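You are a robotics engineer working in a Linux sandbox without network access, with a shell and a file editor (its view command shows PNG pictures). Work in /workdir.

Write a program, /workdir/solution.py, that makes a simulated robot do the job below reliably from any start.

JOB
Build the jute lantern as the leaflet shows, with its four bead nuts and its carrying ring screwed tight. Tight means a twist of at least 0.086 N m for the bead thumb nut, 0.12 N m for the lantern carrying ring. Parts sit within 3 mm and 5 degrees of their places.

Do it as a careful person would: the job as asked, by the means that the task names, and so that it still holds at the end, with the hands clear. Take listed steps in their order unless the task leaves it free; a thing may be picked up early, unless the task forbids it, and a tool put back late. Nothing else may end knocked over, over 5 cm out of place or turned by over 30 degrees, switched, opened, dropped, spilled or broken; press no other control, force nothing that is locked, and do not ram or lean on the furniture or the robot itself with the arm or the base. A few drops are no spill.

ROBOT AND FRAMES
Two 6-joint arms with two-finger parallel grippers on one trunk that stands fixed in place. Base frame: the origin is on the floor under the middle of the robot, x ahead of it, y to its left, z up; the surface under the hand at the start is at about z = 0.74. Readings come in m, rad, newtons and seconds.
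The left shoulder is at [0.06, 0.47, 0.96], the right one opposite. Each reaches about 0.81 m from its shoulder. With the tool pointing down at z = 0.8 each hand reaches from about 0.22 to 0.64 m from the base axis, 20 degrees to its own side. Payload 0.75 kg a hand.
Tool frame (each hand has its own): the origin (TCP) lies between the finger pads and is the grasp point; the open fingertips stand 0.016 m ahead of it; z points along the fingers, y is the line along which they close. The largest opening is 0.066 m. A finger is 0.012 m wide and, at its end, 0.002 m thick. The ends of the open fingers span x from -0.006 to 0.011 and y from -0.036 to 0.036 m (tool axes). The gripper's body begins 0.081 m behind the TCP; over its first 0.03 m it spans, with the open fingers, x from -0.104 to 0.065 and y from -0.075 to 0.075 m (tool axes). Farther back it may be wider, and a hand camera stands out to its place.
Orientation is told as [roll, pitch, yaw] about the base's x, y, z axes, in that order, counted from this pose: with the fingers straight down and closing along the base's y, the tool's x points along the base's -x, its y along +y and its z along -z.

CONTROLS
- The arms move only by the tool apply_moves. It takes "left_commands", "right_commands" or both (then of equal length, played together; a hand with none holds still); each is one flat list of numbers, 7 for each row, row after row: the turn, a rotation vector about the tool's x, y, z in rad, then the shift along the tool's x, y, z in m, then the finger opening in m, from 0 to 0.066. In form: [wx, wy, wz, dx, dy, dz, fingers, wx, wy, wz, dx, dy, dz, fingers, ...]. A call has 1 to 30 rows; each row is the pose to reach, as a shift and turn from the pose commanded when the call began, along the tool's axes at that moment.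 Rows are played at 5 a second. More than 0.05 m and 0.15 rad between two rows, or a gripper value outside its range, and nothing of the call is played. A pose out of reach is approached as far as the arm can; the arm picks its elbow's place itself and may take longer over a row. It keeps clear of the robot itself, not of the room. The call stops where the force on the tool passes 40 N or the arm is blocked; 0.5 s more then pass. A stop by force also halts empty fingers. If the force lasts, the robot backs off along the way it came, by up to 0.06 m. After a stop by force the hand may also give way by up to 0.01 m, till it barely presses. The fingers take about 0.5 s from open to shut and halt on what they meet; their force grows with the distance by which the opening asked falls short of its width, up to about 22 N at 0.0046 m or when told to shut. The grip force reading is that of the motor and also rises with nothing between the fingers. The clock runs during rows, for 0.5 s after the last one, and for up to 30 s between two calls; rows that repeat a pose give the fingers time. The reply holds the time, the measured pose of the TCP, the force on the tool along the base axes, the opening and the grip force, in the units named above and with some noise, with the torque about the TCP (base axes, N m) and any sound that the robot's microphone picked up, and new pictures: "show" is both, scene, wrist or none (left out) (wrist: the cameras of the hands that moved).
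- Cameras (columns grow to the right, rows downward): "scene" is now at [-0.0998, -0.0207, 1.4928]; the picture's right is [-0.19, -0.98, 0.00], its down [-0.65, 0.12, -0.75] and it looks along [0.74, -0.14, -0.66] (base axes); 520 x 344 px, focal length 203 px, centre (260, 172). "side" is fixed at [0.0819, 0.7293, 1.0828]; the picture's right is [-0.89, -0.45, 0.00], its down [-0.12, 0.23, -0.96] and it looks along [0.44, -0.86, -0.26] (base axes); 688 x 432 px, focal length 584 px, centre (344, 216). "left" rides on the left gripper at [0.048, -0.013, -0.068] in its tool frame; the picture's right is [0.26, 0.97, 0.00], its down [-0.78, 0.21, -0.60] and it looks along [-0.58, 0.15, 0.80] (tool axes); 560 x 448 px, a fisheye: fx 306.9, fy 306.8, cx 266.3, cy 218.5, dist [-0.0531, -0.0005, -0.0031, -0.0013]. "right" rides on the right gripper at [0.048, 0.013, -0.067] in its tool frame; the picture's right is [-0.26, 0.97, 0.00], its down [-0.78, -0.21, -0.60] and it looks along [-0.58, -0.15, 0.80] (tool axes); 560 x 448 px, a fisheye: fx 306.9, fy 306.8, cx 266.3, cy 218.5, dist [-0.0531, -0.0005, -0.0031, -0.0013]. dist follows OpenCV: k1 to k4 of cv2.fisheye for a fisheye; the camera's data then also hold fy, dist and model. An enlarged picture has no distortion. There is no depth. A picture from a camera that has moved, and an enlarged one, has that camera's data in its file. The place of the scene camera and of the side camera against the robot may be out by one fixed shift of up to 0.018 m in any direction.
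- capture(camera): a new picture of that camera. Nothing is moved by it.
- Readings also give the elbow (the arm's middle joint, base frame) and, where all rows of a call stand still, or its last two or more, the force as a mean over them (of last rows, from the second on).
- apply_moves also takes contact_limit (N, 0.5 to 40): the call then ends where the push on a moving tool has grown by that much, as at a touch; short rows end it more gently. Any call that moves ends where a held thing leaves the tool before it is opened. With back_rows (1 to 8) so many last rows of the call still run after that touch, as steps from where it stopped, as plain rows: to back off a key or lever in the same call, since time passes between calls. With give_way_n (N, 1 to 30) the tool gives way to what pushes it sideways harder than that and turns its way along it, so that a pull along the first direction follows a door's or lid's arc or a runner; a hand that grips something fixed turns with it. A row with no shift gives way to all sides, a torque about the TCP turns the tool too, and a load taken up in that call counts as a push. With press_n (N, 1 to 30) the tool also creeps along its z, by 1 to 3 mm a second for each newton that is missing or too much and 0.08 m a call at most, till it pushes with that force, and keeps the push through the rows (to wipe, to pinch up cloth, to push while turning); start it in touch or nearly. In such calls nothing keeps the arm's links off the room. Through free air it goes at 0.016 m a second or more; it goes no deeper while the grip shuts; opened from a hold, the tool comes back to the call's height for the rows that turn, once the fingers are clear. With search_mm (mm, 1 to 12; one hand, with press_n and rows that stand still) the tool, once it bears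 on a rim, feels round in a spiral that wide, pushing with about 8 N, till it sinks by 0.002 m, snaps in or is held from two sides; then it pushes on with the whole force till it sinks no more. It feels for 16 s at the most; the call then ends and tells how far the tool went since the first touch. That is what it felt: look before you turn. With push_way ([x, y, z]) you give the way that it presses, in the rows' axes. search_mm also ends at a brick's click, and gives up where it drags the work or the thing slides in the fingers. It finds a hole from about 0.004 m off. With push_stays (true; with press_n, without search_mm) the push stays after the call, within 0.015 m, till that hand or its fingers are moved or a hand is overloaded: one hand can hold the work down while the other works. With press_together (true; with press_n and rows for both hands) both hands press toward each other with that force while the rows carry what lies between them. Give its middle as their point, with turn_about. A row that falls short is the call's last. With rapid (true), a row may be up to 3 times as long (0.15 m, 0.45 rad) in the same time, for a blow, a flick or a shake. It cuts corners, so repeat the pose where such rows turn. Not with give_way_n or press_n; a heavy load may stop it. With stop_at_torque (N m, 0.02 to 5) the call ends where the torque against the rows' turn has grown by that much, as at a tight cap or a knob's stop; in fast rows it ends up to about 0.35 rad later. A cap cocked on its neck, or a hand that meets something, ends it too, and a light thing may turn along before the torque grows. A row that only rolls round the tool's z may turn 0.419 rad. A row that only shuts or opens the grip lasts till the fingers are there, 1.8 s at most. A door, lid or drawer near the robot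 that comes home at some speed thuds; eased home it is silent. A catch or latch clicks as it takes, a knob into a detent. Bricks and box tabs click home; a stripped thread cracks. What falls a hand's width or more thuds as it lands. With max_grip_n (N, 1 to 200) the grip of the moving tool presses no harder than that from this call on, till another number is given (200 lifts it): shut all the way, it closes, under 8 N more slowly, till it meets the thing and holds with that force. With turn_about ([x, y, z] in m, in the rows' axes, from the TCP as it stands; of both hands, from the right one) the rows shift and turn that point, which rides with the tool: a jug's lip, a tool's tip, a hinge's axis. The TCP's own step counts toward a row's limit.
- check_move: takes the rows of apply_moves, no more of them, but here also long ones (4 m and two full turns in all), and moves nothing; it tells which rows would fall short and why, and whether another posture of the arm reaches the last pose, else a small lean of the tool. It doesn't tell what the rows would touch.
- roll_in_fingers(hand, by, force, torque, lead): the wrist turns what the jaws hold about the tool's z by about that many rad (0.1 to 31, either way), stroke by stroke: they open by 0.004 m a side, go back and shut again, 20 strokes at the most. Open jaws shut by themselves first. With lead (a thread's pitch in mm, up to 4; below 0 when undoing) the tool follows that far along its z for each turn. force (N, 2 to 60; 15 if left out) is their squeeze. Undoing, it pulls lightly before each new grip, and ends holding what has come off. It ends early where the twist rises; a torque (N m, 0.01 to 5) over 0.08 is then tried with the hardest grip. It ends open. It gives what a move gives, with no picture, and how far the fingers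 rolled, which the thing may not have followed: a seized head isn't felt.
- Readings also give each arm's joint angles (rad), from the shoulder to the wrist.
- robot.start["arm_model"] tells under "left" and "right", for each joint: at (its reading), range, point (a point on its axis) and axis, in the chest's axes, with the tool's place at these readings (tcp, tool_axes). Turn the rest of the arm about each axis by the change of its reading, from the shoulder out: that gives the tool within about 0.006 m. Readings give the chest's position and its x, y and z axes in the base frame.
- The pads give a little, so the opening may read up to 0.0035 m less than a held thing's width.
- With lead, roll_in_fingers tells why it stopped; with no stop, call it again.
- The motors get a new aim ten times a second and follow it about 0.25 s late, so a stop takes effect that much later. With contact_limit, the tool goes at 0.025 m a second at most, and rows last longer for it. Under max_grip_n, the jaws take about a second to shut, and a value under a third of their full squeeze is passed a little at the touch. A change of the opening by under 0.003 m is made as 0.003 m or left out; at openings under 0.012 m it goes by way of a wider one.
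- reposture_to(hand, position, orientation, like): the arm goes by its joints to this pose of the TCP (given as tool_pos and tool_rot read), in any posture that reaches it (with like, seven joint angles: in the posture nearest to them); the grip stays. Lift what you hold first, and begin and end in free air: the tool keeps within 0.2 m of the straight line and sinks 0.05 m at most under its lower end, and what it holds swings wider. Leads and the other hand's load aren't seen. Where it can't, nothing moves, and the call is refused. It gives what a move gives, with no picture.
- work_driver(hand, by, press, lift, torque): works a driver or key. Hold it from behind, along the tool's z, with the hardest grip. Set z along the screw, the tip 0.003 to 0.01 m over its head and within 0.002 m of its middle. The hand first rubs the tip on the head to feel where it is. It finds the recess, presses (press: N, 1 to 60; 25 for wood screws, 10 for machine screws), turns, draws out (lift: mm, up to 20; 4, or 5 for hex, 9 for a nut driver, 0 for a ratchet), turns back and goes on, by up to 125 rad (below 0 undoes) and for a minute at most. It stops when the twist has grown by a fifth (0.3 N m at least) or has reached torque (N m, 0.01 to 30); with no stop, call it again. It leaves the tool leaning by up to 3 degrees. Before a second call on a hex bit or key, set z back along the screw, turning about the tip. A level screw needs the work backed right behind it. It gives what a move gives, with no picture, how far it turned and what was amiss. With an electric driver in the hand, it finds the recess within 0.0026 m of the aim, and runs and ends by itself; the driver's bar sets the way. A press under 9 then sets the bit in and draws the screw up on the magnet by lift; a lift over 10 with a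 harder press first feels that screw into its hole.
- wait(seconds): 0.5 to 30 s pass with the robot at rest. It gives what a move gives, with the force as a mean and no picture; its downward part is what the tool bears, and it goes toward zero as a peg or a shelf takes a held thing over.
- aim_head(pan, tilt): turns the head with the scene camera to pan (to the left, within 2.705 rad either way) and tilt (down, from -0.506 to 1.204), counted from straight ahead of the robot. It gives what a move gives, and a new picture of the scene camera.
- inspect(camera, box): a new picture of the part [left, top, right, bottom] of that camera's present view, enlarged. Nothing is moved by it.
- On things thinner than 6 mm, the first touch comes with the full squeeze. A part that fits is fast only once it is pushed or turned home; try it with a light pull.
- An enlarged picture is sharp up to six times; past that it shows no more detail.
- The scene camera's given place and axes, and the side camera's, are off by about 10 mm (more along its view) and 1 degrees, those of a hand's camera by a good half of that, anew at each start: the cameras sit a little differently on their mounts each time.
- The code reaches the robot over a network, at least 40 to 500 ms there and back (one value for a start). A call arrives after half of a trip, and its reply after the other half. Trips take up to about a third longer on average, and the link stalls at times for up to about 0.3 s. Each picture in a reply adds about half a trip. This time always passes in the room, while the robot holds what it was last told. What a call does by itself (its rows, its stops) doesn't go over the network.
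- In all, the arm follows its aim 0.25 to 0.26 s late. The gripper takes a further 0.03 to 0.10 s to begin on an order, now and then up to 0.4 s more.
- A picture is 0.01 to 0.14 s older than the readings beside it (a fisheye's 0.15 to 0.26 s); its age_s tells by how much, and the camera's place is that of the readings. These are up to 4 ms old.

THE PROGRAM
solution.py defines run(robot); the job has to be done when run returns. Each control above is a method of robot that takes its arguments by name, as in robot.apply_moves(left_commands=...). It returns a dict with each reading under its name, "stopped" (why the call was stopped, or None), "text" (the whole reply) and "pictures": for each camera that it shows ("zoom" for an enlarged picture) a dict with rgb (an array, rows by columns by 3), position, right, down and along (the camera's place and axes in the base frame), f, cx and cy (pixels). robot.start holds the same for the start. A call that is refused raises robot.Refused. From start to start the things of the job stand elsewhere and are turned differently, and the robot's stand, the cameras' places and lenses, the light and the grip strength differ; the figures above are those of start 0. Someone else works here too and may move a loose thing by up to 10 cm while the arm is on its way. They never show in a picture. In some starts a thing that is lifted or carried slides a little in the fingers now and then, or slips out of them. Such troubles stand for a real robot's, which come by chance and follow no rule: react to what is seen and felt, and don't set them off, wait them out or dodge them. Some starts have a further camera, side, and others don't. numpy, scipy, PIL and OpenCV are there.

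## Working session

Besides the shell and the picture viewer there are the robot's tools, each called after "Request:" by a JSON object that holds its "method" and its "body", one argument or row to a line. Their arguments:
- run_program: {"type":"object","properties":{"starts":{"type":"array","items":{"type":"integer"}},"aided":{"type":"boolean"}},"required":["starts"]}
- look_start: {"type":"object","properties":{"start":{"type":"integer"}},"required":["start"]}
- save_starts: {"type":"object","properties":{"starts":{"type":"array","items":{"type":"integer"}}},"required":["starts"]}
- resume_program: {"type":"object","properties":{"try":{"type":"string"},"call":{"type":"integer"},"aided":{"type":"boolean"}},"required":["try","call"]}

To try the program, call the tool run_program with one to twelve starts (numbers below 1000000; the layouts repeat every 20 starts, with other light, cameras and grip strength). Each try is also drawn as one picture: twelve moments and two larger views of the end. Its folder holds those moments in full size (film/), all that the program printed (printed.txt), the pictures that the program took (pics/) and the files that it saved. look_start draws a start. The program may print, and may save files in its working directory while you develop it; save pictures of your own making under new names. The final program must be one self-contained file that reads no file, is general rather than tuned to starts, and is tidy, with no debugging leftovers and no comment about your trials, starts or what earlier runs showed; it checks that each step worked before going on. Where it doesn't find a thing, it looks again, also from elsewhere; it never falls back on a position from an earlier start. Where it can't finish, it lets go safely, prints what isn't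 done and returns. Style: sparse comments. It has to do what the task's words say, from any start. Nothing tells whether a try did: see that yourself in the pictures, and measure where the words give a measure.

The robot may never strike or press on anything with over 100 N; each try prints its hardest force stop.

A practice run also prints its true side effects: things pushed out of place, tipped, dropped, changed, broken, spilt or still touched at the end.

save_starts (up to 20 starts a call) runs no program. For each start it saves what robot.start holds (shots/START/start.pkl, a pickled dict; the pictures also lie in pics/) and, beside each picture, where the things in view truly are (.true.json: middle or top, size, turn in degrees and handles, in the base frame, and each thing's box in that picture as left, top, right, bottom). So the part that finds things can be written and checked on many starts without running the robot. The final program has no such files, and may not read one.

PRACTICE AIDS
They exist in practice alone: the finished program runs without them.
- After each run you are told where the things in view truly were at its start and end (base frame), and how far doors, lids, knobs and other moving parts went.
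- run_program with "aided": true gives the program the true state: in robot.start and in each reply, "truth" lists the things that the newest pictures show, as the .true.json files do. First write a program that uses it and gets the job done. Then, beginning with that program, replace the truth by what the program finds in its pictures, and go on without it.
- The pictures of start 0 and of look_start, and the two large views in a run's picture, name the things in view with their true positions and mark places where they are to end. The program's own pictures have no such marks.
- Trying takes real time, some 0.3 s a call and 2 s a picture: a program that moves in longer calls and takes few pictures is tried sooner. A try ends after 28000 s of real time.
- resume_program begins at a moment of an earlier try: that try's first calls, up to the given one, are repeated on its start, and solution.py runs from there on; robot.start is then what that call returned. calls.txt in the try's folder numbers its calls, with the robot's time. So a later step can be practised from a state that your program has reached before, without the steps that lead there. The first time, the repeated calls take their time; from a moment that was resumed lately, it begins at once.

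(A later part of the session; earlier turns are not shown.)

```bash
cd /workdir; cat src/c_vision.py
```

```text
# ---------------------------------------------------------------- matching shapes to pictures

class Body:
    """A thing or a camera: its pose in the kit's frame and how unsure that is."""

    def __init__(self, name, T, shape=None, cov=None):
        self.name, self.T, self.shape, self.cov = name, T, shape, cov
        self.riders, self.label, self.shown = [], None, 1.0

    @property
    def p(self):
        return self.T[:3, 3]


def given_pose(picture):
    return squared(frame(np.c_[picture['right'], picture['down'], picture['along']], picture['position']))


class Lens:
    def __init__(self, picture):
        self.f = vec(picture['f'], picture.get('fy', picture['f']))
        self.centre = vec(picture['cx'], picture['cy']) - 0.5
        self.dist = np.array(picture['dist'], float) if picture.get('model') == 'fisheye' else None
        self.size = vec(*picture['rgb'].shape[1::-1])

    def bend(self, angle):
        return angle * (1 + sum(k * angle ** (2 * i + 2) for i, k in enumerate(self.dist)))

    def project(self, local):
        if self.dist is None:
            return local[:, :2] / np.maximum(local[:, 2:], 1e-4) * self.f + self.centre
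        angle = np.minimum(np.arctan2(norm(local[:, :2], axis=1), local[:, 2]), 1.45)
        return unit(local[:, :2]) * self.bend(angle)[:, None] * self.f + self.centre

    def rays(self, pixels):
        flat = (pixels - self.centre) / self.f
        if self.dist is None:
            return unit(np.c_[flat, np.ones(len(flat))])
        angles = np.linspace(0, 1.45, 600)
        angle = np.interp(norm(flat, axis=1), self.bend(angles), angles)[:, None]
        return np.c_[unit(flat) * np.sin(angle), np.cos(angle)]

    def shows(self, pixels, margin=3):
        inside = np.all((pixels > margin) & (pixels < self.size - 1 - margin), axis=1)
        return inside if self.dist is None else inside & (norm((pixels - self.centre) / self.f, axis=1) < 0.96)


def tones(rgb):
    r, g, b = np.moveaxis(np.log((rgb.astype(np.float32) + 10) / 180), -1, 0)
    return np.stack([(r + g + b) / 3, r - g, (r + g) / 2 - b], -1)


class View:
    def __init__(self, picture, camera):
        self.camera, self.lens, self.rgb = camera, Lens(picture), picture['rgb']
        self.levels = {}

    def level(self, k):
        if k not in self.levels:
            self.levels = {k: cv2.GaussianBlur(self.rgb.astype(np.float32), (0, 0), 0.6 * k)}
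        return self.levels[k]

    def project(self, points):
        return self.lens.project(carry(inv(self.camera.T), np.atleast_2d(points)))

    def sample(self, points):
        return cv2.remap(self.rgb, self.project(points)[None].astype(np.float32), None, cv2.INTER_LINEAR)[0]

    def rays(self, pixels):
        return self.lens.rays(np.atleast_2d(pixels)) @ self.camera.T[:3, :3].T

    def on_level(self, pixels, z):
        rays = self.rays(pixels)
        return self.camera.p + rays * ((z - self.camera.p[2]) / np.minimum(rays[:, 2], -1e-3))[:, None]


def cast(eye, rays, things):
    """For each ray: distance, index of the thing hit, paint and upward part of the normal."""
    n = len(rays)
    depth, owner, paint, rise = np.full(n, 9.0), np.full(n, -1), np.zeros(n, int), np.zeros(n)

    def near(origin, ways, middle, radius):
        gap = middle - origin
        rest = gap @ gap - radius ** 2
        return np.flatnonzero(ways @ gap > np.sqrt(rest)) if rest > 0 else np.arange(len(ways))

    for k, thing in enumerate(things):
        shape, R = thing.shape, thing.T[:3, :3]
        some = near(eye, rays, R @ shape.middle + thing.p, shape.radius)
        if not len(some):
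            continue
        origin, ways = (eye - thing.p) @ R, rays[some] @ R
        for planes, paints, middle, radius, _, _ in shape.solids:
            few = near(origin, ways, middle, radius)
            if not len(few):
                continue
            slope = ways[few] @ planes[:, :3].T
            t = -(planes[:, :3] @ origin + planes[:, 3]) / np.where(slope == 0, 1e-12, slope)
            entering = np.where(slope < 0, t, -np.inf)
            face, enter = entering.argmax(1), entering.max(1)
            hit = (enter > 0) & (enter < np.where(slope >= 0, t, np.inf).min(1)) & (enter < depth[some[few]])
            i, face = some[few[hit]], face[hit]
            depth[i], owner[i], paint[i], rise[i] = enter[hit], k, paints[face], planes[face, :3] @ R[2]
    return depth, owner, paint, rise


def visible_edges(view, things, wanted, spacing):
    """Outline samples of the wanted things that this view shows, with the surfaces on their two sides."""
    eye, parts = view.camera.p, []
    for k, thing in enumerate(things):
        if thing in wanted:
            points, tangents, *rest = thing.shape.outline(carry(inv(thing.T), eye))
            parts.append([carry(thing.T, points), tangents @ thing.T[:3, :3].T, *rest, np.full(len(points), k)])
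    X, tangent, length, weight, rank, owner = (np.concatenate(p) for p in zip(*parts))
    index = np.concatenate([np.arange(len(p[0])) for p in parts])
    uv = view.project(X)
    along = (view.project(X + tangent * 1e-5) - uv) / 1e-5
    distance = norm(X - eye, axis=1)
    keep = np.flatnonzero(view.lens.shows(uv) & (weight > 0) & (rank * spacing < norm(along, axis=1) * length)
                          & ((X - eye) @ view.camera.T[:3, 2] > 0.2 * distance))
    X, uv, weight, owner, index, distance = X[keep], uv[keep], weight[keep], owner[keep], index[keep], distance[keep]
    normal = unit(along[keep]) @ vec([0, 1], [-1, 0])
    grain = distance / view.lens.f[0]
    aside = normal * np.maximum(0.8, 0.45 * MM / grain)[:, None]
    depth, hit, paint, rise = (a.reshape(2, -1) for a in cast(eye, view.rays(np.r_[uv - aside, uv + aside]), things))
    slack = 3.5 * MM + 4 * grain
    own = hit == owner
    seen = np.any(own & (np.abs(depth - distance) < 2 * slack), 0) & np.all(depth > distance - np.where(own, 2, 1) * slack, 0)
    seen &= np.any(depth > distance - 0.3 * MM - grain, 0) | ((depth[0] + depth[1]) / 2 > distance - slack / 3)
    flat = np.all(own, 0) & (paint[0] == paint[1]) & (np.abs(rise[0] - rise[1]) < 0.02) & (rise[0] > 0.7)
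    seen &= ~flat | (np.abs(depth[0] - depth[1]) > slack)
    X, uv, normal = X[seen], uv[seen], normal[seen]
    pull = np.stack([np.sum((view.project(X + EYE[i] * 1e-5) - uv) * normal, 1) for i in range(3)], 1) / 1e-5
    return dict(X=X, uv=uv, normal=normal, pull=pull, weight=weight[seen], owner=owner[seen], index=index[seen],
                paint=paint[:, seen], rise=rise[:, seen])


def hue_match(seen, paint):
    expected = PALETTE[paint][:, None]
    bleach = np.clip((seen[..., 0] - 0.05) / 0.3, 0, 1) + 0.6 * np.clip((-1.2 - seen[..., 0]) / 0.7, 0, 1)
    hue = expected[..., 1:3]
    share = np.sum(seen[..., 1:] * hue, -1) / np.maximum(np.sum(hue * hue, -1), 1e-6)
    miss = seen[..., 1:] - hue * np.clip(share, 0.85 * (1 - bleach), 1.3)[..., None]
    return np.exp(-0.5 * np.sum(miss * miss, -1) / expected[..., 3] ** 2)


def edge_candidates(view, edges, scale, reach, count=4):
    """The likeliest places of each edge along its normal (pixels), and their strengths."""
    steps = np.arange(-reach - 3, reach + 4) * scale
    normal = edges['normal']
    colour = 0
    for side in (-1.5, 0, 1.5):
        middle = edges['uv'] + normal[:, ::-1] * [side * scale, -side * scale]
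        grid = (middle[:, None] + normal[:, None] * steps[:, None]).astype(np.float32)
        colour = colour + cv2.remap(view.level(scale), grid, None, cv2.INTER_LINEAR, borderMode=cv2.BORDER_REPLICATE) / 3
    profile = tones(colour)
    change = profile[:, 4:-2] - profile[:, 2:-4]
    size = norm(change * [1, 1.3, 1], axis=-1)
    paint = edges['paint']
    shade = PALETTE[paint, 0] + 0.35 * edges['rise']
    known = np.all(PALETTE[paint, 3] < 1, 0)
    contrast = np.where(known, shade[1] - shade[0], 0)[:, None]
    doubt = np.where(change[..., 0] * contrast < 0, np.clip(np.abs(contrast) / 0.3 - 0.9, 0, 1), 0)
    hue = np.where(known[:, None], PALETTE[paint[1], 1:3] - PALETTE[paint[0], 1:3], 0)
    hue_step = np.sum(change[..., 1:] * unit(hue)[:, None], -1)
    by_hue = norm(hue, axis=1)[:, None] > 0.55
    size = np.where(by_hue, 1.3 * np.maximum(hue_step, 0) + 0.2 * size, size)
    trust = (0.04 + hue_match(profile[:, :-6], paint[0]) * hue_match(profile[:, 6:], paint[1])) * (1 - 0.85 * doubt * ~by_hue)
    before, centre, after = size[:, :-2], size[:, 1:-1], size[:, 2:]
    strength = np.where((centre > before) & (centre >= after), centre ** 2 / (centre ** 2 + 0.006) * trust[:, 1:-1], 0)
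    strength *= 0.4 + 0.6 * centre / np.maximum(centre.max(1, keepdims=True), 1e-6)
    best = np.argsort(-strength, 1)[:, :count]
    rows = np.arange(len(best))[:, None]
    slope = colour[:, 2:] - colour[:, :-2]
    way = slope[rows, best + 3] / (colour[rows, best + 4] + 10) ** 2
    way = np.where(by_hue[..., None], (hue @ vec([1, -1, 0], [0.5, 0.5, -1]))[:, None] / (colour[rows, best + 4] + 10), way)
    near = np.sum(slope[rows[..., None], best[..., None] + np.arange(1, 6)] * way[:, :, None], -1)
    top = 1 + near[..., 1:4].argmax(-1)
    before, centre, after = (np.take_along_axis(near, top[..., None] + k, -1)[..., 0] for k in (-1, 0, 1))
    place = steps[best + 2 + top] + scale * np.clip(0.5 * (after - before) / np.maximum(2 * centre - before - after, 1e-9), -0.5, 0.5)
    return place, strength[rows, best]


def settle(J, place, strength, weight, width, mean, root, starts):
    """Annealed soft matching in units of the prior, from several starts; returns the best step and its information."""
    A = (J @ root / width[:, None]).astype(np.float32)
    place = ((place - (J @ mean)[:, None]) / width[:, None]).astype(np.float32)
    strength, weight, size = strength.astype(np.float32), weight.astype(np.float32), A.shape[1]
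    z, loose = starts
    z = z.astype(np.float32)
    pairs = (A[:, :, None] * A[:, None, :]).reshape(len(A), -1)
    for n, sigma in enumerate(np.r_[np.geomspace(max(loose, 1.0), 1.0, 7), 1.0, 1.0].astype(np.float32)):
        miss = place - (z @ A.T)[:, :, None]
        fitness = strength * np.exp(np.maximum(-0.5 * (miss / sigma) ** 2, -30))
        total = fitness.sum(2) + 0.12
        score = np.log(total / 0.12) @ weight * 0.25 - 0.5 * np.sum(z * z, 1)
        if n in (4, 8):
            order = np.argsort(-score)[:6 if n == 4 else 1]
            z, miss, fitness, total = z[order], miss[order], fitness[order], total[order]
        share = weight / total * 0.25 / sigma ** 2
        H = ((fitness.sum(2) * share) @ pairs).reshape(-1, size, size).astype(float) + np.eye(size)
        z = z + np.linalg.solve(H, (((fitness * miss).sum(2) * share) @ A - z)[..., None])[..., 0].astype(np.float32)
    return z[0].astype(float), H[0], 1 - 0.12 / total[0]


def fit(views, things, free, wanted=None, starts=24, rounds=4, spacing=7.0):
    """Moves the free bodies so that the outlines of the wanted things fall on the pictures' edges.

    Returns, for each wanted thing, the share of its visible outline that was found and the number of its samples.
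    """
    wanted = things if wanted is None else wanted
    prior = [body.T for body in free]
    groups = [[body] + [rider for rider in body.riders if rider not in free] for body in free]
    size = 6 * len(free)
    root = np.zeros((size, size))
    for k, body in enumerate(free):
        values, axes = np.linalg.eigh(body.cov)
        root[6 * k:6 * k + 6, 6 * k:6 * k + 6] = axes * np.sqrt(np.maximum(values, 1e-14))
    doubt, random, result = root, np.random.default_rng(0), {thing: (0.0, 0) for thing in wanted}
    for n in range(rounds):
        rows = []
        for view in views:
            edges = visible_edges(view, things, wanted, spacing * (1.5 if n == 0 and rounds > 2 else 1))
            if not len(edges['X']):
                continue
            J = np.zeros((len(edges['X']), size))
            for k, body in enumerate(free):
                sign = -1 if body is view.camera else np.isin(edges['owner'], [i for i, thing in enumerate(things) if thing in groups[k]])
                J[:, 6 * k:6 * k + 6] = np.c_[np.cross(edges['X'] - body.p, edges['pull']), edges['pull']] * np.reshape(sign, (-1, 1))
            unsure = np.percentile(norm(J @ doubt, axis=1), 75)
            scale = int(np.clip(round(unsure / 6), 1, 6))
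            place, strength = edge_candidates(view, edges, scale, int(np.clip(2.8 * unsure / scale + 5, 6, 26)))
            grain = norm(edges['pull'], axis=1) * MM
            width = np.hypot(0.8 * scale, 0.2 * grain)
            rows.append((J, place, strength, edges['weight'], width, edges['owner'], np.full(len(J), unsure) / width))
            edges.update(place=place, strength=strength)
            view.edges = edges
        if not rows:
            return result
        J, place, strength, weight, width, owner, loose = (np.concatenate(part) for part in zip(*rows))
        mean = np.concatenate([twist_between(body.T, T) for body, T in zip(free, prior)])
        loose = float(np.percentile(loose, 75))
        count = starts if n == 0 else max(starts // 4, 1) if loose > 2 else 1
        trial = random.normal(size=(count, size)) * 1.2
        trial[0] = 0
        z, H, found = settle(J, place, strength, weight, width, mean, root,
                             (np.linalg.solve(root, doubt @ trial.T - mean[:, None]).T, loose * (0.5 if count > 1 else 1)))
        step = mean + root @ z
        for k, body in enumerate(free):
            move = nudged(body.T, step[6 * k:6 * k + 6]) @ inv(body.T)
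            for member in groups[k]:
                member.T = squared(move @ member.T)
        values, axes = np.linalg.eigh(H)
        doubt = root @ axes * np.minimum(np.maximum(4 / np.sqrt(values), 0.3 ** (n + 1)), 1)
        result = {thing: (float(found[mine].mean()), int(mine.sum())) if mine.any() else (0.0, 0)
                  for thing in wanted for mine in [owner == things.index(thing)]}
        for view in views:
            view.step = step
        if loose < 2 and np.percentile(np.abs(J @ step) / width, 90) < 0.7:
            break
    cov = root @ np.linalg.solve(H, root.T)
    for k, body in enumerate(free):
        body.cov = cov[6 * k:6 * k + 6, 6 * k:6 * k + 6]
    return result
```

```bash
cd /workdir; cat src/d_arm.py src/e_cell.py
```

```text
# ---------------------------------------------------------------- the arms

SHOULDER, UPPER_ARM, FOREARM, TOOL = vec(0.06, -0.47, 0.96), vec(0.0597, 0, 0.3), 0.3, 0.1997
JOINT_LOW, JOINT_HIGH = vec(-2.6, -1.6, 0.42, -2.9, 0.15, -2.95), vec(2.6, 1.18, 2.9, 2.9, 2.12, 2.95)
LEVERS = vec(0.75, 0.75, 0.5, 0.25, 0.25, 0.2)
TOOL_DOWN = np.diag([-1.0, 1.0, -1.0])
OPEN = 0.066
# Spread of the joints' zero points, of the arm's footing and of the tool's seat, which the cameras then measure.
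ARM_DOUBT = np.r_[vec(1, 1, 1, 2.5, 2.5, 2.5, 0.8, 0.8, 1.5) * DEG, [15 * MM] * 3, [0.5 * DEG] * 3, [1.2 * MM] * 3]


def pointing(heading, tilt, lean=0.0):
    """Tool axes with the fingers tilted from straight down toward the heading and closing across it."""
    return rot_z(heading) @ rot_x(lean) @ rot_y(np.pi - tilt)


def links(side, q):
    """Frames of the upper arm, the forearm and the tool in the robot's frame."""
    q = np.moveaxis(q, -1, 0)
    upper = frame(rot_z(side * q[0]) @ rot_y(q[1]), SHOULDER * [1, side, 1])
    fore = upper @ frame(rot_y(q[2]) @ rot_z(side * q[3]), UPPER_ARM)
    R = rot_y(q[4]) @ rot_z(side * q[5])
    return upper, fore, fore @ frame(R, UP * FOREARM + R[..., 2] * TOOL)


def joints_at(side, T):
    x, y, z = np.moveaxis(T[..., :3, 3] - TOOL * T[..., :3, 2] - SHOULDER * [1, side, 1], -1, 0)
    upper, crook, heading = norm(UPPER_ARM), np.arctan2(UPPER_ARM[0], UPPER_ARM[2]), np.arctan2(y, x)
    bend = np.arccos(np.clip((x * x + y * y + z * z - upper ** 2 - FOREARM ** 2) / (2 * upper * FOREARM), -1, 1))
    rise = np.arctan2(np.hypot(x, y), z) - np.arctan2(FOREARM * np.sin(bend), upper + FOREARM * np.cos(bend))
    M = rot_y(-rise - bend) @ rot_z(-heading) @ T[..., :3, :3]
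    return np.stack([side * heading, rise - crook, bend + crook, side * np.arctan2(M[..., 1, 2], M[..., 0, 2]),
                     np.arccos(np.clip(M[..., 2, 2], -1, 1)), side * np.arctan2(M[..., 2, 1], -M[..., 2, 0])], -1)


def leeway(q):
    """How far the joints are from their nearest limit; below zero where the pose is out of reach."""
    return np.minimum(q - JOINT_LOW, JOINT_HIGH - q).min(-1)


def resampled(path, step):
    """The joint path in rows no longer than step (metres at the hand)."""
    lengths = np.r_[0, np.cumsum(norm(np.diff(path, axis=0) * LEVERS, axis=1))]
    marks = np.linspace(0, lengths[-1], int(lengths[-1] / step) + 2)
    return np.stack([np.interp(marks, lengths, column) for column in np.transpose(path)], 1)


class Eye:
    def __init__(self, robot, name):
        self.robot, self.name, self.lens = robot, name, Lens(robot.start['pictures'][name])

    def whole(self, camera):
        return View(self.robot.capture(camera=self.name)['pictures'][self.name], camera)

    def close_up(self, camera, point, radius):
        """An enlarged view round the point, if the camera has it in sight."""
        local, size = carry(inv(camera.T), point[None]), self.lens.size
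        middle = self.lens.project(local)
        half = np.maximum(size / size.min() * radius * self.lens.f / norm(local), size / 12)
        if local[0, 2] < 0 or not self.lens.shows(middle)[0] or half[0] > 0.3 * size[0]:
            return []
        middle = np.clip(middle[0], half, size - half)
        reply = self.robot.inspect(camera=self.name, box=np.r_[middle - half, middle + half].tolist())
        return [View(reply['pictures']['zoom'], camera)]


class Head(Eye):
    def __init__(self, robot):
        super().__init__(robot, 'scene')
        self.pose = None

    def camera(self):
        return Body(self.name, self.pose.T, cov=self.pose.cov + spread(0.005, 0.005, 0.05, 0.05))

    def saw(self, camera):
        self.pose = camera


class Arm(Eye):
    def __init__(self, robot, name):
        super().__init__(robot, name)
        self.side = 1 if name == 'right' else -1
        self.footing, self.errors, self.doubt, self.sights = frame(), np.zeros(18), np.diag(ARM_DOUBT ** 2), []
        self.base, self.seat, self.lag = frame(), frame(), np.zeros((3, 6))
        self.held, self.grip, self.hold, self.gap = None, None, None, OPEN
        self.read(robot.start)
        self.command = self.q
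        self.given_mount = inv(links(self.side, self.q)[2]) @ given_pose(robot.start['pictures'][name])
        self.mount = Body(name, self.given_mount, cov=spread(0.7, 0.7, 4.5, 6))
        self.spheres = hand_spheres(self.side)
        self.shapes = [make_finger(1), make_finger(-1), make_blocks(palm_boxes(self.side)),
                       make_blocks([((-30, -30, -25), (30, 30, 300))]), make_blocks([((-30, -35, 0), (85, 35, 330))])]

    def read(self, reply):
        R = Rotation.from_euler('xyz', reply[self.name + '_tool_rot']).as_matrix() @ TOOL_DOWN
        self.q = joints_at(self.side, frame(R, reply[self.name + '_tool_pos']))
        self.opening, self.moment = reply[self.name + '_finger_gap'], vec(*reply[self.name + '_moment'])
        if self.held:
            self.held.T = self.hand() @ self.grip

    def frames(self, q):
        upper, fore, tool = links(self.side, q + self.errors[:6])
        return self.base @ upper, self.base @ fore, self.base @ tool @ self.seat

    def hand(self, q=None):
        return self.frames(self.q if q is None else q)[2]

    def solve(self, T):
        return joints_at(self.side, inv(self.base) @ T @ inv(self.seat)) - self.errors[:6]

    def bodies(self, q=None, gap=None):
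        upper, fore, hand = self.frames(self.q if q is None else q)
        half = (self.opening if gap is None else gap) / 2
        poses = [hand @ at(0, half, 0), hand @ at(0, -half, 0), hand, fore, upper]
        return [Body(self.name, T, shape) for T, shape in zip(poses, self.shapes)]

    def hull(self, q, gap, load=None):
        """Spheres that cover the forearm, the hand and its load at each of these joint angles."""
        _, fore, hand = self.frames(q)
        rows = self.spheres if load is None else np.r_[self.spheres, np.insert(load, 4, 0, 1)]
        points = carry(hand, rows[:, :3]) + (hand[:, :3, 1] * np.reshape(gap, (-1, 1)))[:, None] * rows[:, 4:]
        points = np.concatenate([points, carry(fore, np.outer(np.linspace(0, FOREARM, 9), UP))], 1)
        return np.concatenate([points, np.broadcast_to(np.r_[rows[:, 3], [0.045] * 9][:, None], (*points.shape[:2], 1))], 2)

    def load(self):
        if self.held:
            return np.c_[carry(self.grip, self.held.shape.spheres[:, :3]), self.held.shape.spheres[:, 3]]

    def take(self, part):
        self.held, self.grip = part, inv(self.hand()) @ part.T

    def camera_at(self, errors, q):
        base, seat = nudged(frame(), errors[6:12]) @ self.footing, nudged(frame(), errors[12:])
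        return base @ links(self.side, q + errors[:6])[2] @ seat @ self.mount.T

    def sensitivity(self, q):
        now = self.camera_at(self.errors, q)
        return now, np.stack([twist_between(now, self.camera_at(self.errors + step, q)) for step in np.eye(18) * 1e-5], -1) / 1e-5

    def camera(self):
        T, J = self.sensitivity(self.q)
        return Body(self.name, T, cov=J @ self.doubt @ J.T + spread(0.12, 0.12, 0.6, 0.6))

    def saw(self, camera):
        self.sights.append((self.q, camera.T, camera.cov))
        self.calibrate()

    def calibrate(self):
        """Fits the arm's errors to where its camera was seen to be, trusting recent and nearby sights most."""
        if self.sights:
            q, seen, cov = (np.array(column) for column in zip(*self.sights[-60:]))
            remote = np.minimum(norm((q - q[-1]) * LEVERS, axis=1) / 0.1 + 0.15 * np.arange(len(q))[::-1], 1)
            weights = np.linalg.inv(2 * cov + spread(0.1, 0.1, 0.5, 0.5) * (0.01 + remote ** 2)[:, None, None])
            for _ in range(4):
                now, J = self.sensitivity(q)
                miss = twist_between(now, seen)
                W = weights / (1 + np.einsum('ni,nij,nj->n', miss, weights, miss) / 200)[:, None, None]
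                self.doubt = np.linalg.inv(np.einsum('nia,nij,njb->ab', J, W, J) + np.diag(ARM_DOUBT ** -2))
                self.errors = self.errors + self.doubt @ (np.einsum('nia,nij,nj->a', J, W, miss) - self.errors / ARM_DOUBT ** 2)
        self.base, self.seat = nudged(frame(), self.errors[6:12]) @ self.footing, nudged(frame(), self.errors[12:])

    def trail(self, q, way):
        """By how much friction and weight keep each joint off its command when it moves this way (-1, 0 or 1)."""
        weight = 2.35e-3 * (6.8 * np.sin(q[1] + 0.2) + 4.05 * np.sin(q[1] + q[2]) + 0.3)
        middle = vec(-0.7e-3, 6.5e-3 + weight, 7e-3, 0, 1.5e-3, 0)
        half = vec(2.7e-3, 3.5e-3 + abs(weight), 7e-3, 3e-3, 4.5e-3, 3e-3)
        low, high = middle - half + self.lag[1], middle + half + self.lag[-1]
        return (low + high) / 2 - way * (high - low) / 2

    def send(self, commands, gap, **options):
        poses = links(self.side, np.r_[[self.command], commands])[2]
        steps = twist_between(poses[:-1], poses[1:])
        counts = np.maximum(norm(steps[:, :3], axis=1) / 0.145, norm(steps[:, 3:], axis=1) / 0.048).astype(int) + 1
        commands = np.concatenate([np.linspace(a, b, n + 1)[1:] for a, b, n in zip([self.command, *commands], commands, counts)])
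        gaps = np.repeat(gap + 0 * counts, counts)
        for row in range(0, len(commands), 30):
            some, gap = commands[row:row + 30], gaps[row:row + 30]
            poses = inv(links(self.side, self.command)[2]) @ links(self.side, some)[2]
            rows = np.c_[turn_vector(poses[:, :3, :3]), poses[:, :3, 3], gap]
            reply = self.robot.apply_moves(**{self.name + '_commands': rows.ravel().tolist()}, **options)
            self.command, self.gap = some[-1], gap[-1]
            self.read(reply)
            if reply['stopped']:
                if 'now the measured' in reply['stopped']:
                    self.command = self.q
                raise Stopped(f'the {self.name} arm was {reply["stopped"]}')

    def play(self, path, free=True, rest=0, gap=None, **options):
        """Runs through the joint path, commanding each joint ahead by what its friction holds it back."""
        steps = np.diff(np.r_[[self.q], path], axis=0)
        moving = np.abs(steps).sum(0) > vec(0.3, 0.3, 0.5, 1.5, 1.2, 1.5) * 1e-3
        ways = np.sign(steps) * moving
        commands = [q - self.trail(q, way) for q, way in zip(path, ways)]
        gap = self.gap if gap is None else np.pad(gap, (1, rest), 'edge')
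        self.send(np.array([self.q - self.trail(self.q, 0.7 * ways[0])] + commands + commands[-1:] * rest), gap, **options)
        if free:
            for j, way in enumerate(ways[-1].astype(int)):
                if way and np.all(ways[-3:, j] == way):
                    miss = np.clip(self.q[j] - path[-1][j], -6e-3, 6e-3)
                    self.lag[way, j] = np.clip(self.lag[way, j] + 0.3 * miss, -0.015, 0.015)

    def slide(self, goal, step=0.012, free=True, rest=0, partly=False):
        """Moves the hand along a straight line; with partly, as far as the arm can."""
        start = self.hand()
        twist = twist_between(start, goal)
        count = int(max(norm(twist[3:]), 0.15 * norm(twist[:3])) / step) + 1
        path = self.solve(between(start, goal, np.arange(1, count + 1) / count))
        fine = np.minimum.accumulate((leeway(path) > -0.09) & (np.abs(np.diff(np.r_[[self.q], path], axis=0)).max(1) < 0.8))
        if not (fine[-1] or partly):
            raise Trouble(f'the {self.name} arm does not reach that far')
        if fine[0]:
            self.play(path[fine], free, rest)

    def set_gap(self, gap, rest=0, **options):
        self.send(np.array([self.command] * (1 + rest)), float(np.clip(gap, 0, OPEN)), **options)

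    def sync(self, q):
        """Goes there by the joints, which also makes the commanded pose known."""
        T = links(self.side, q)[2]
        reply = self.robot.reposture_to(hand=self.name, position=T[:3, 3].tolist(), like=np.insert(q, 2, 0).tolist(),
                                        orientation=Rotation.from_matrix(T[:3, :3] @ TOOL_DOWN).as_euler('xyz').tolist())
        self.command = q
        self.read(reply)

# ---------------------------------------------------------------- the workplace: routes and looks

HOME = vec(0.1, -0.6, 1.95, 0, 1.6, 0)


def grid(*axes):
    return [a.ravel() for a in np.meshgrid(*axes, indexing='ij')]


def found_share(result):
    return sum(share * count for share, count in result) / max(sum(count for _, count in result), 1)


class Cell:
    """Everything is kept in the kit's frame, whose origin lies on the mat under the middle of the lantern's base."""

    def __init__(self, robot):
        self.robot, self.head = robot, Head(robot)
        self.arms = [Arm(robot, 'right'), Arm(robot, 'left')]
        self.shapes = {name: make(DIM) for name, make in MAKERS.items()}
        self.bench = Body('bench', frame(), self.shapes['bench'])
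        self.base = Body('base', frame(), self.shapes['base'], spread(0.01, 0.2, 0.3, 0.02))
        self.landmarks, self.parts, self.built = [self.bench, self.base], [], self.base.riders
        self.leaflet = Body('leaflet', at(0.16, 0, 0), make_leaflet())
        self.trunk = Body('trunk', frame(), make_blocks([((-300, -620, 0), (185, 620, 845)), ((-200, -120, 0), (20, 120, 1600))]))

    def stand_at(self, T):
        """Sets where the robot's own frame lies, as far as the head camera tells."""
        self.trunk.T = T
        for arm in self.arms:
            arm.footing = T
            arm.calibrate()

    def other(self, arm):
        return self.arms[1 - self.arms.index(arm)]

    def things(self):
        return self.landmarks + self.parts + [self.leaflet] + self.arms[0].bodies() + self.arms[1].bodies()

    def obstacles(self, arm, skip=(), with_other=True):
        things = [thing for thing in self.landmarks + self.parts if thing not in skip and thing is not arm.held]
        return things + [self.leaflet, self.trunk] + (self.other(arm).bodies() if with_other else [])

    def route(self, arm, goal, gap, wide):
        """A joint path that keeps clear of all things, timed by how much room it has; None if there is none."""
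        def away(q):
            return norm((q[:, None] - ends) * LEVERS, axis=2)

        def room(q):
            widest = gaps + (gaps.max() - gaps) * np.clip(away(q) / 0.03 - 1, 0, 1)
            return clearance(arm.hull(q, widest.min(1), load), things, 0.045)

        def spare(q):
            return room(q) - np.minimum(tight - 0.3 * np.abs(tight) - MM + 7 * wide * away(q), wide).min(1)

        ends, gaps = np.array([arm.q, goal]), np.maximum(vec(arm.gap, gap), arm.opening if arm.held else 0)
        load, things = arm.load(), self.obstacles(arm)
        tight, random = room(ends), np.random.default_rng(1)
        nodes = [ends, [HOME]]
        for q, T in zip(ends, arm.hand(ends)):
            back, up = grid([0, 0.04, 0.09, 0.15], [0, 0.03, 0.07, 0.13, 0.2])
            nodes.append(arm.solve(shifted(T, np.outer(up, UP) - np.outer(back, T[:3, 2])))[1:])
            lift, fold = grid([0.07, 0.15, 0.3], [0, 0.2, 0.5])
            nodes.append(q + np.outer(lift, [0, -1, 0, 0, 0.7, 0]) + np.outer(fold, [0, -0.7, 1, 0, -0.3, 0]))
        nodes = np.concatenate(nodes)
        pairs, mix = nodes[random.integers(len(nodes), size=(2, 50))], random.random((50, 6))
        nodes = np.r_[nodes, pairs[0] * mix + pairs[1] * (1 - mix) + random.normal(size=(50, 6)) * 0.1]
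        nodes = np.r_[ends, nodes[2:][leeway(nodes[2:]) > 0]]
        nodes = nodes[np.r_[True, True, spare(nodes[2:]) > 0]]
        cost, checked = norm((nodes[:, None] - nodes) * LEVERS, axis=2) + 0.03, set()
        while len(checked) < 500:
            far, before = dijkstra(cost, indices=0, return_predecessors=True)
            if not np.isfinite(far[1]):
                break
            way = [1]
            while way[0]:
                way.insert(0, before[way[0]])
            for edge in zip(way, way[1:]):
                if edge not in checked:
                    checked.add(edge)
                    if spare(resampled(nodes[list(edge)], 0.015)).min() < 0:
                        cost[edge] = cost[edge[::-1]] = np.inf
                        cost[edge, :] += 0.004
                        break
            else:
                path = resampled(nodes[way], 0.01)
                left = np.linspace(0.01 * len(path), 0, len(path))
                pace = np.clip(np.minimum(0.9 * room(path), 0.012 + 0.5 * left), 0.008, 0.04)
                times = np.r_[0, np.cumsum(norm(np.diff(path, axis=0) * LEVERS, axis=1) / pace[1:])]
                marks = np.linspace(0, times[-1], int(times[-1]) + 2)[1:]
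                return np.stack([np.interp(marks, times, column) for column in path.T], 1)

    def travel(self, arm, goal, gap=None, rest=3):
        """Goes there by a free way, and changes the opening once the fingers are in the clear."""
        gap = arm.gap if gap is None else gap
        for wide in (0.022, 0.011, 0.005):
            path = self.route(arm, goal, gap, wide)
            if path is not None:
                gone = norm((path - arm.q) * LEVERS, axis=1)
                return arm.play(path, rest=rest, gap=np.where(np.maximum.accumulate(gone) < min(0.06, gone[-1] / 2), arm.gap, gap))
        raise Trouble(f'the {arm.name} arm finds no free way')

    def park(self, arm):
        if np.abs(arm.q - HOME).max() > 0.1:
            self.travel(arm, HOME, rest=0)

    def in_sight(self, eye, points, things):
        """The share of the points that nothing hides from there."""
        distance = norm(points - eye, axis=1)
        return np.mean(cast(eye, unit(points - eye), things)[0] > distance)

    def viewpoint(self, arm, target, radius, wish, skip=(), near=0.14):
        """Joint angles from which the hand's camera sees the target; wish rates heading, elevation and distance."""
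        heading, rise, far = grid(np.arange(-180, 180, 15) * DEG, vec(12, 22, 34, 47, 60, 72) * DEG, near + vec(0, 0.05, 0.11, 0.18, 0.27, 0.38))
        R = pointing(heading, np.pi / 2 - rise - 0.9)
        eyes = target - far[:, None] * np.c_[np.cos(heading) * np.cos(rise), np.sin(heading) * np.cos(rise), -np.sin(rise)]
        q = arm.solve(frame(R, eyes - R @ arm.mount.p))
        cost = wish(heading, rise, far) + 0.5 * norm((q - arm.q) * LEVERS, axis=1) + np.where(leeway(q) > 0.03, 0, np.inf)
        best = np.argsort(cost)[:min(np.isfinite(cost).sum(), 120)]
        if len(best):
            best = best[clearance(arm.hull(q[best], arm.opening, arm.load()), self.obstacles(arm), 0.04) > 0.03][:40]
        points = target + radius * np.r_[circle(8), [UP]]
        things = self.obstacles(arm, skip)
        cost = [cost[k] + 2 * (1 - self.in_sight(eyes[k], points, things)) for k in best]
        return q[best[np.argmin(cost)]] if len(best) else None

    def look(self, eyes, subjects=(), spots=(), starts=12):
        """Measures the cameras' and the subjects' poses; returns how much of each subject's outline was found."""
        things, views, cameras = self.things(), [], [eye.camera() for eye in eyes]
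        for eye, camera in zip(eyes, cameras):
            if eye is not self.head:
                views.append(eye.whole(camera))
                if np.trace(camera.cov[3:, 3:]) > (4 * MM) ** 2:
                    camera.cov = 2 * camera.cov
                    fit(views[-1:], things, [camera], self.landmarks, starts=64, rounds=6)
                    camera.cov = 9 * camera.cov + spread(0.15, 0.15, 0.8, 0.8)
            for point, radius in spots:
                views += eye.close_up(camera, point, radius)
        self.base.cov = self.base.cov + spread(0.005, 0.02, 0.04, 0.01)
        known = self.landmarks + [part for part in self.built if part not in subjects]
        result = fit(views, things, [*cameras, self.base, *subjects], [*known, *subjects], starts=starts)
        self.views, self.quality = views, found_share([result[thing] for thing in known])
        if self.quality > 0.3:
            for eye, camera in zip(eyes, cameras):
                eye.saw(camera)
        for arm in self.arms:
            if arm.held in subjects:
                arm.take(arm.held)
        return [result[subject] for subject in subjects]

    def jostled(self, lean=0.02):
        """The base has some play in its cradle, and may have used it."""
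        self.base.cov = spread(lean, 0.5, 0.7, 0.02 + lean)

    def find_mount(self, arm):
        """Places the hand's camera against the fingers that it sees."""
        fingers = [Body('finger', at(0, way * arm.opening / 2, 0), shape) for way, shape in zip((1, -1), arm.shapes)]
        trial = Body(arm.name, arm.mount.T, cov=arm.mount.cov)
        result = fit([arm.whole(trial)], fingers, [trial], starts=64, rounds=6)
        if found_share(result.values()) > 0.6:
            arm.mount.T, arm.mount.cov = trial.T, 4 * trial.cov + spread(0.1, 0.1, 0.2, 0.2)
            arm.calibrate()
        return found_share(result.values())
```

```bash
cd /workdir; cat src/f_survey.py src/g_grips.py
```

```text
# ---------------------------------------------------------------- what lies on the bench

KIT = dict(panel=4, plate=1, roof=1, post=4, socket=1, candle=1, nut=4, ring=1)
# The range of brightness, red-green and yellow-blue in which each surface shows; other surfaces may look like anything.
RANGES = dict(wood=[(-0.6, -0.03, 0.0), (1, 0.24, 0.47)], jute=[(-0.7, 0.03, 0.1), (0.4, 0.25, 0.35)],
              cord=[(-1.3, 0.1, 0.2), (0.3, 0.36, 0.55)],
              walnut=[(-3, 0.12, 0.12), (-0.45, 0.42, 0.5)], hollow=[(-3, 0.05, 0.05), (-0.6, 0.5, 0.5)],
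              red=[(-3, 0.55, 0.2), (1, 2, 2)], wax=[(-0.75, -0.1, -0.03), (1, 0.12, 0.2)],
              brass=[(-3, -0.2, 0.45), (1, 0.5, 2)], steel=[(-3, -0.3, 0.5), (1, 0.5, 2)])


def yawed(R, span, step):
    return list(rot_z(np.arange(0, span, step) * DEG) @ R)


ON_SIDE, RING_LYING = rot_x(np.pi / 2), rot_x(101.5 * DEG)
POSTURES = dict(panel=[yawed(EYE, 180, 15)], plate=[yawed(EYE, 90, 10)], roof=[yawed(EYE, 90, 10)], socket=[[EYE]], nut=[[EYE]],
                post=[yawed(EYE, 90, 30), yawed(ON_SIDE, 180, 9)], candle=[[EYE], yawed(ON_SIDE, 360, 20)],
                ring=[yawed(RING_LYING, 360, 20)])
ASPECTS = dict(post=yawed(EYE, 360, 30), ring=RING_LYING.T @ yawed(RING_LYING, 360, 24),
               nut=[EYE] + yawed(rot_x(np.pi / 4), 360, 60) + yawed(ON_SIDE, 180, 30))


def ground(points):
    x, y = points[..., 0] / MM, points[..., 1] / MM
    return np.where((x > DIM['mat_x0']) & (x < DIM['mat_x1']) & (np.abs(y) < DIM['mat_y']), 0, -DIM['mat_t'] * MM)


def resting(shape, R, middle):
    """The pose in which the shape, turned by R, rests on the bench with its middle over this point."""
    T = frame(R, middle - R @ shape.middle)
    corners = carry(T, shape.corners)
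    return shifted(T, UP * (ground(0.5 * (corners + middle)) - corners[:, 2]).max())


def local_mean(values, weights, width):
    sums = np.dstack([values * weights, weights]).astype(np.float32)
    sums = cv2.blur(cv2.blur(sums, (width, width)), (width, width))
    return sums[..., :-1] / (sums[..., -1:] + 1e-4)


class Survey:
    """One view at half size: where it shows something that is neither mat nor table, and what that looks like."""

    def __init__(self, view, bench, things):
        self.view, self.eye = view, view.camera.p
        self.size = tuple(view.lens.size.astype(int)[::-1] // 2)
        pixels = 2 * np.c_[tuple(grid(*map(range, self.size)))][:, ::-1] + 0.5
        self.rays = view.rays(pixels)
        depth, _, paint, rise = cast(self.eye, self.rays, [bench])
        mat, table = ((view.lens.shows(pixels) & (paint == PAINT[name]) & (rise > least)).reshape(self.size)
                      for name, least in (('mat', -1), ('table', 0.5)))
        self.fixed, self.covers = self.grown(~(mat | table)), {}
        self.grain = (2 * depth / view.lens.f[0]).reshape(self.size)
        fine = tones(view.level(1))
        tone = self.halved(fine)
        teal = np.clip((tone[..., 1:] @ vec(-0.88, -0.47) - 0.06) / 0.13, 0, 1)
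        fringe = cv2.dilate((fine[..., 1] < -0.04).astype(np.uint8), np.ones((5, 5), np.uint8))
        weights = plain = (table & self.open(things) & (teal < 0.5))[..., None]
        for _ in range(3):
            usual = local_mean(tone, weights, int(np.clip(0.04 / np.median(self.grain), 9, 60)))
            weights = plain * np.exp(-np.sum(((tone - usual) / [0.12, 0.06, 0.06]) ** 2, -1, keepdims=True))
        odd = np.sum(((fine - cv2.resize(usual, fine.shape[1::-1])) * [1, 2, 2]) ** 2, -1)
        rough = (fine[..., 0] - cv2.GaussianBlur(fine[..., 0], (0, 0), 2.0)) ** 2
        odd, rough = (np.sqrt(cv2.GaussianBlur(self.halved(values * (1 - fringe)), (0, 0), 0.7)) for values in (odd, rough))
        brown = self.grown(table) & (tone[..., 1:].max(-1) < 0.5)
        self.thing = np.where(brown, np.clip((odd - 0.08) / 0.12, 0, 1), 1) * (1 - teal)
        self.signs = np.repeat(self.thing[None], len(PAINT), 0)
        for name, (low, high) in RANGES.items():
            beyond = np.maximum(np.maximum(low - tone, tone - high), 0) / [0.25, 0.07, 0.08]
            self.signs[PAINT[name]] *= np.exp(-np.sum(beyond ** 2, -1))
        self.signs[PAINT['cord']] *= np.where(brown, np.clip(rough / 0.06, 0.2, 1), 1)

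    def halved(self, picture):
        return cv2.resize(picture.astype(np.float32), self.size[::-1], interpolation=cv2.INTER_AREA)

    def grown(self, mask, by=1):
        return cv2.dilate(mask.reshape(self.size).astype(np.uint8), np.ones((2 * by + 1, 2 * by + 1), np.uint8)) > 0

    def open(self, things):
        """Where none of the things is in the picture."""
        for thing in things:
            if self.covers.get(thing, (None,))[0] is not thing.T:
                self.covers[thing] = thing.T, self.grown(cast(self.eye, self.rays, [thing])[1] == 0, 1 + 2 * (thing.name not in KIT))
        return ~np.any([self.fixed] + [self.covers[thing][1] for thing in things], 0)

    def cell(self, point):
        return (self.view.project(point)[0, ::-1] - 0.5) / 2

    def match(self, body, free, reach=0):
        """Slides the body's likeness over the picture; returns the best rating, its shift, the share shown and the share filled."""
        middle = carry(body.T, body.shape.middle)
        radius = body.shape.radius / norm(middle - self.eye) * self.view.lens.f[0] / 2
        step = max(int(radius / 10), 1)
        marks = np.arange(-int(1.3 * radius / step) - 2, int(1.3 * radius / step) + 3) * step
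        cells = np.c_[tuple(grid(marks, marks))] + np.round(self.cell(middle)).astype(int)
        _, owner, paint, _ = cast(self.eye, self.view.rays(2 * cells[:, ::-1] + 0.5), [body])
        inside = owner == 0
        used = cv2.dilate(inside.reshape(len(marks), -1).astype(np.uint8), np.ones((5, 5), np.uint8)).ravel() > 0
        cells, inside, paint = cells[used], inside[used], paint[used]
        if not inside.any():
            return 0, vec(0, 0), 0, 0
        marks = np.arange(-int(reach * radius / step), int(reach * radius / step) + 1) * step
        shifts = np.c_[tuple(grid(marks, marks))]
        row, column = (np.clip(cells[:, k] + shifts[:, k:k + 1], 0, self.size[k] - 1) for k in (0, 1))
        shown = free[row, column]

        def mean(values, where):
            return np.sum(values * shown * where, 1) / (np.sum(shown * where, 1) + 1e-3)

        share, thing = shown[:, inside].mean(1), self.thing[row, column]
        rating = np.sqrt(share) * mean(self.signs[paint, row, column], inside) * (1 - 0.6 * mean(thing, ~inside))
        k = rating.argmax()
        return rating[k], shifts[k], share[k], mean(thing, inside)[k]

    def bare(self, points, things):
        """Which of the points show as plain mat or table."""
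        plain = ~self.grown(~self.open(things) | (self.thing > 0.5))
        row, column = np.clip(self.view.project(points)[:, ::-1] / 2, 0, np.subtract(self.size, 1)).astype(int).T
        return plain[row, column]

    def search(self, kind, shape, things):
        """For each likely spot, the best rated pose that a part of this kind has there in each posture."""
        free = self.open(things)
        paints = np.intersect1d(np.concatenate([solid[1] for solid in shape.solids]), [PAINT[name] for name in RANGES])
        width = int(max(1.2 * shape.radius / np.median(self.grain[free] if free.any() else self.grain), 2)) | 1
        signs = cv2.blur(self.signs[paints].max(0) * free, (width, width))
        for _ in range(5):
            if signs.max() < 0.12:
                break
            peak = np.array(np.unravel_index(signs.argmax(), self.size))
            cv2.circle(signs, peak[::-1].tolist(), width, 0, -1)
            yield [max((self.tried(Body(kind, self.under(shape, R, peak), shape), free) for R in posture), key=first)
                   for posture in POSTURES[kind]]

    def tried(self, body, free):
        rating, shift, *_ = self.match(body, free, 0.8)
        return rating, self.under(body.shape, body.T[:3, :3], self.cell(carry(body.T, body.shape.middle)) + shift)

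    def under(self, shape, R, cell):
        """The resting pose whose middle shows in that cell."""
        T = resting(shape, R, 0 * UP)
        for _ in range(2):
            T = resting(shape, R, self.view.on_level(2 * cell[::-1] + 0.5, carry(T, shape.middle)[2])[0])
        return T

# ---------------------------------------------------------------- grips, and the choice among them

TIP = vec(3.9, 0, 16) * MM


def spins(count):
    return frame(rot_z(np.arange(count) * 2 * np.pi / count))


class Grips:
    """A table of ways to hold a part: the hand's pose T in the part's frame, the width held, the way out and a cost."""

    def __init__(self, **columns):
        vars(self).update(columns)

    def __getitem__(self, rows):
        return Grips(**{name: column[rows] for name, column in vars(self).items()})

    def __add__(self, more):
        return Grips(**{name: np.concatenate([column, getattr(more, name)]) for name, column in vars(self).items()})

    def gap(self, share=1.0):
        return np.minimum(self.width + share * self.spare, OPEN)


def grips_on(shape, R, point, past, width, cost, spare=14, upward=False):
    """The fingertips go past the point by so many mm, open wider than the part by spare, and leave backward or upward."""
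    each = np.ones(len(R))
    tip = (point + R[:, :, 2] * np.reshape(past, (-1, 1))) * MM
    away = np.outer(each, UP) if upward else -R[:, :, 2]
    inside = np.where(away > 0, shape.corners.max(0) - tip, tip - shape.corners.min(0)) + 5 * MM * np.abs(R[:, :, 0])
    back = (inside / np.maximum(np.abs(away), 1e-6)).min(1) + 0.02
    grips = Grips(T=frame(R, tip - R @ TIP), out=(away[:, None] @ R)[:, 0] * back[:, None],
                  width=width * each * MM, spare=spare * each * MM, cost=cost * each)
    hand = hand_spheres(1)
    points = carry(grips.T, hand[:, :3]) + (R[:, :, 1] * grips.gap(0.5)[:, None])[:, None] * hand[:, 4:]
    return grips[clearance(np.insert(points, 3, hand[:, 3], 2), [Body('part', frame(), shape)], MM) > 0]


def tilts(limit, step=7):
    return np.arange(-(limit // step), limit // step + 1) * step * DEG


def make_grips(shapes):
    grips = {}

    def add(name, *row, **options):
        more = grips_on(shapes[name.split()[-1]], *row, **options)
        grips[name] = grips[name] + more if name in grips else more

    tilt, lean = grid(tilts(63), tilts(10, 5))
    add('socket', pointing(0, tilt, lean), (0, 0, 12), 2, 50, 0.4 * tilt ** 2 + 12 * lean ** 2, spare=12)
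    tilt, way = grid(tilts(63), [-1, 1])
    add('socket', pointing(0, tilt), np.outer(way, [0, 23, 0]) + [0, 0, 12], 2, 6, 1.5 + 0.4 * tilt ** 2, spare=9, upward=True)
    tilt, lean, height = grid(tilts(70), tilts(10, 5), [20, 31])
    add('candle', pointing(0, tilt, lean), np.outer(height, UP), 2, 38, 0.4 * tilt ** 2 + 12 * lean ** 2, spare=12)
    heading, tilt, height, past = grid(np.arange(8) * 45 * DEG, tilts(77), [40, 55, 70, 85, 95], [8, 3])
    corner = np.abs(np.sin(2 * heading))
    add('post', pointing(heading, tilt), np.outer(height, UP), past, 20 + 8.3 * corner,
        0.4 * tilt ** 2 + 1.5 * corner + ((height - 75) / 60) ** 2 + 0.4 * (past < 8))
    tilt, along, height = grid(tilts(84), [-30, -18, 0, 18, 30], [78, 90])
    add('panel', pointing(np.pi / 2, tilt), np.c_[0 * along, along, height], 5, 5, 0.4 * tilt ** 2 + (along / 45) ** 2, spare=11)
    tilt, way, height = grid(vec(49, 63, 77, 91) * DEG, [-1, 1], [45, 62])
    add('panel', pointing(np.pi / 2, way * tilt), np.c_[0 * way, -30 * way, height], 5, 5, 0.6 + 0.4 * tilt ** 2, spare=11)
    tilt, way, along = grid(tilts(63), [-1, 1], [-14, 0, 14])
    add('plate', pointing(0, tilt), np.c_[along, way * 46.75, 0 * way + 3], 1, 30.3, 0.4 * tilt ** 2 + (along / 20) ** 2, upward=True)
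    heading, tilt = grid(np.arange(0, 90, 10) * DEG, tilts(70))
    add('roof', pointing(heading, tilt), (0, 0, 62), 2, 30, 0.4 * tilt ** 2)
    tilt = tilts(77)
    add('nut', pointing(0, tilt), (0, 0, 0), 3.5, 20.5, 0.4 * tilt ** 2)
    add('nut', pointing(0, tilt), (0, 0, 0), 1.0, 20.5, 1 + 0.4 * tilt ** 2, spare=9)
    tilt, loop = tilts(112), 2 * (DIM['ring'] + DIM['ring_t'])
    add('ring', pointing(np.pi / 2, tilt), (0, 0, DIM['ring_z']), 2.5, loop, 0.2 * tilt ** 2)
    tilt = tilt[np.abs(tilt) > 1.1]
    add('ring', pointing(np.pi / 2, tilt), (0, 0, 6.5), 3, 2 * DIM['hub'], 0.3 + 0.2 * tilt ** 2)
    tilt = tilts(70, 10)
    add('turn nut', pointing(0, tilt), (0, 0, 0.5), 3.5, 20.5, 0.5 * tilt ** 2, spare=9)
    add('turn ring', pointing(np.pi / 2, tilt), (0, 0, DIM['ring_z']), 4, loop, 0.5 * tilt ** 2, spare=18)
    return grips


# The turns that leave a part as it is; some may also be taken up the other way round.
TURNS = dict(socket=spins(36), candle=spins(36), post=spins(1), panel=spins(2), plate=spins(4), roof=spins(4), nut=spins(24),
             ring=spins(2))
FLIPS = dict(post=frame(turn(np.pi * unit(vec(1, 1, 0))), UP * DIM['post_h'] * MM), nut=frame(rot_x(np.pi)))


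class Stage:
    """The cost of each grip on a part at each of its poses, for one arm; room for the hand is checked on demand."""

    def __init__(self, arm, grips, poses, rise, things, spare=1.0, lax=False):
        self.arm, self.grips, self.poses, self.things, self.gap = arm, grips, poses, things, grips.gap(spare)
        self.least = -MM if lax else 0.5 * MM
        T = poses[:, None] @ grips.T
        back = (T[..., :3, :3] @ grips.out[..., None])[..., 0]
        self.q = np.stack([arm.solve(shifted(T, step)) for step in (0, back, back / 2, UP * rise, UP * rise / 3)])
        free = np.maximum(leeway(self.q).min(0), -1)
        fine = (free > -0.05 * lax) & (np.abs(self.q - self.q[0]).max((0, 3)) < 1.2)
        self.cost = np.where(fine, 0.5 * np.exp(-free / 0.12) + 0.03 * self.q[0, ..., 3] ** 2, np.inf)
        self.checked = ~fine

    def check(self, bound, count=150):
        """Checks the entries with the lowest bound on the whole plan's cost."""
        bound = np.where(self.checked, np.inf, bound)
        k, j = np.unravel_index(np.argsort(bound, axis=None)[:min(np.isfinite(bound).sum(), count)], bound.shape)
        room = np.full(len(k), 0.012)
        for n, q in enumerate(self.q):
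            live = room > self.least
            if live.any():
                gap = self.gap[j[live]] if n < 3 else self.grips.width[j[live]]
                room[live] = np.minimum(room[live], clearance(self.arm.hull(q[k[live], j[live]], gap), self.things, 0.012))
        self.cost[k, j] += np.where(room > self.least, 3 * np.exp(-np.maximum(room, -MM) / (2 * MM)), np.inf)
        self.checked[k, j] = True


def cheapest(*stages, limit=np.inf):
    """The cheapest grip that serves all the stages: its cost, its row and the part's pose at each stage."""
    for _ in range(60):
        lows = [stage.cost.min(0) for stage in stages]
        total = stages[0].grips.cost + sum(lows)
        j = int(total.argmin())
        picks = [int(stage.cost[:, j].argmin()) for stage in stages]
        if not total[j] < limit:
            break
        if all(stage.checked[k, j] for stage, k in zip(stages, picks)):
            return total[j], j, [stage.poses[k] for stage, k in zip(stages, picks)]
        for stage, low in zip(stages, lows):
            stage.check(stage.cost + total - np.where(np.isfinite(low), low, 0))
    return np.inf, None, None
```

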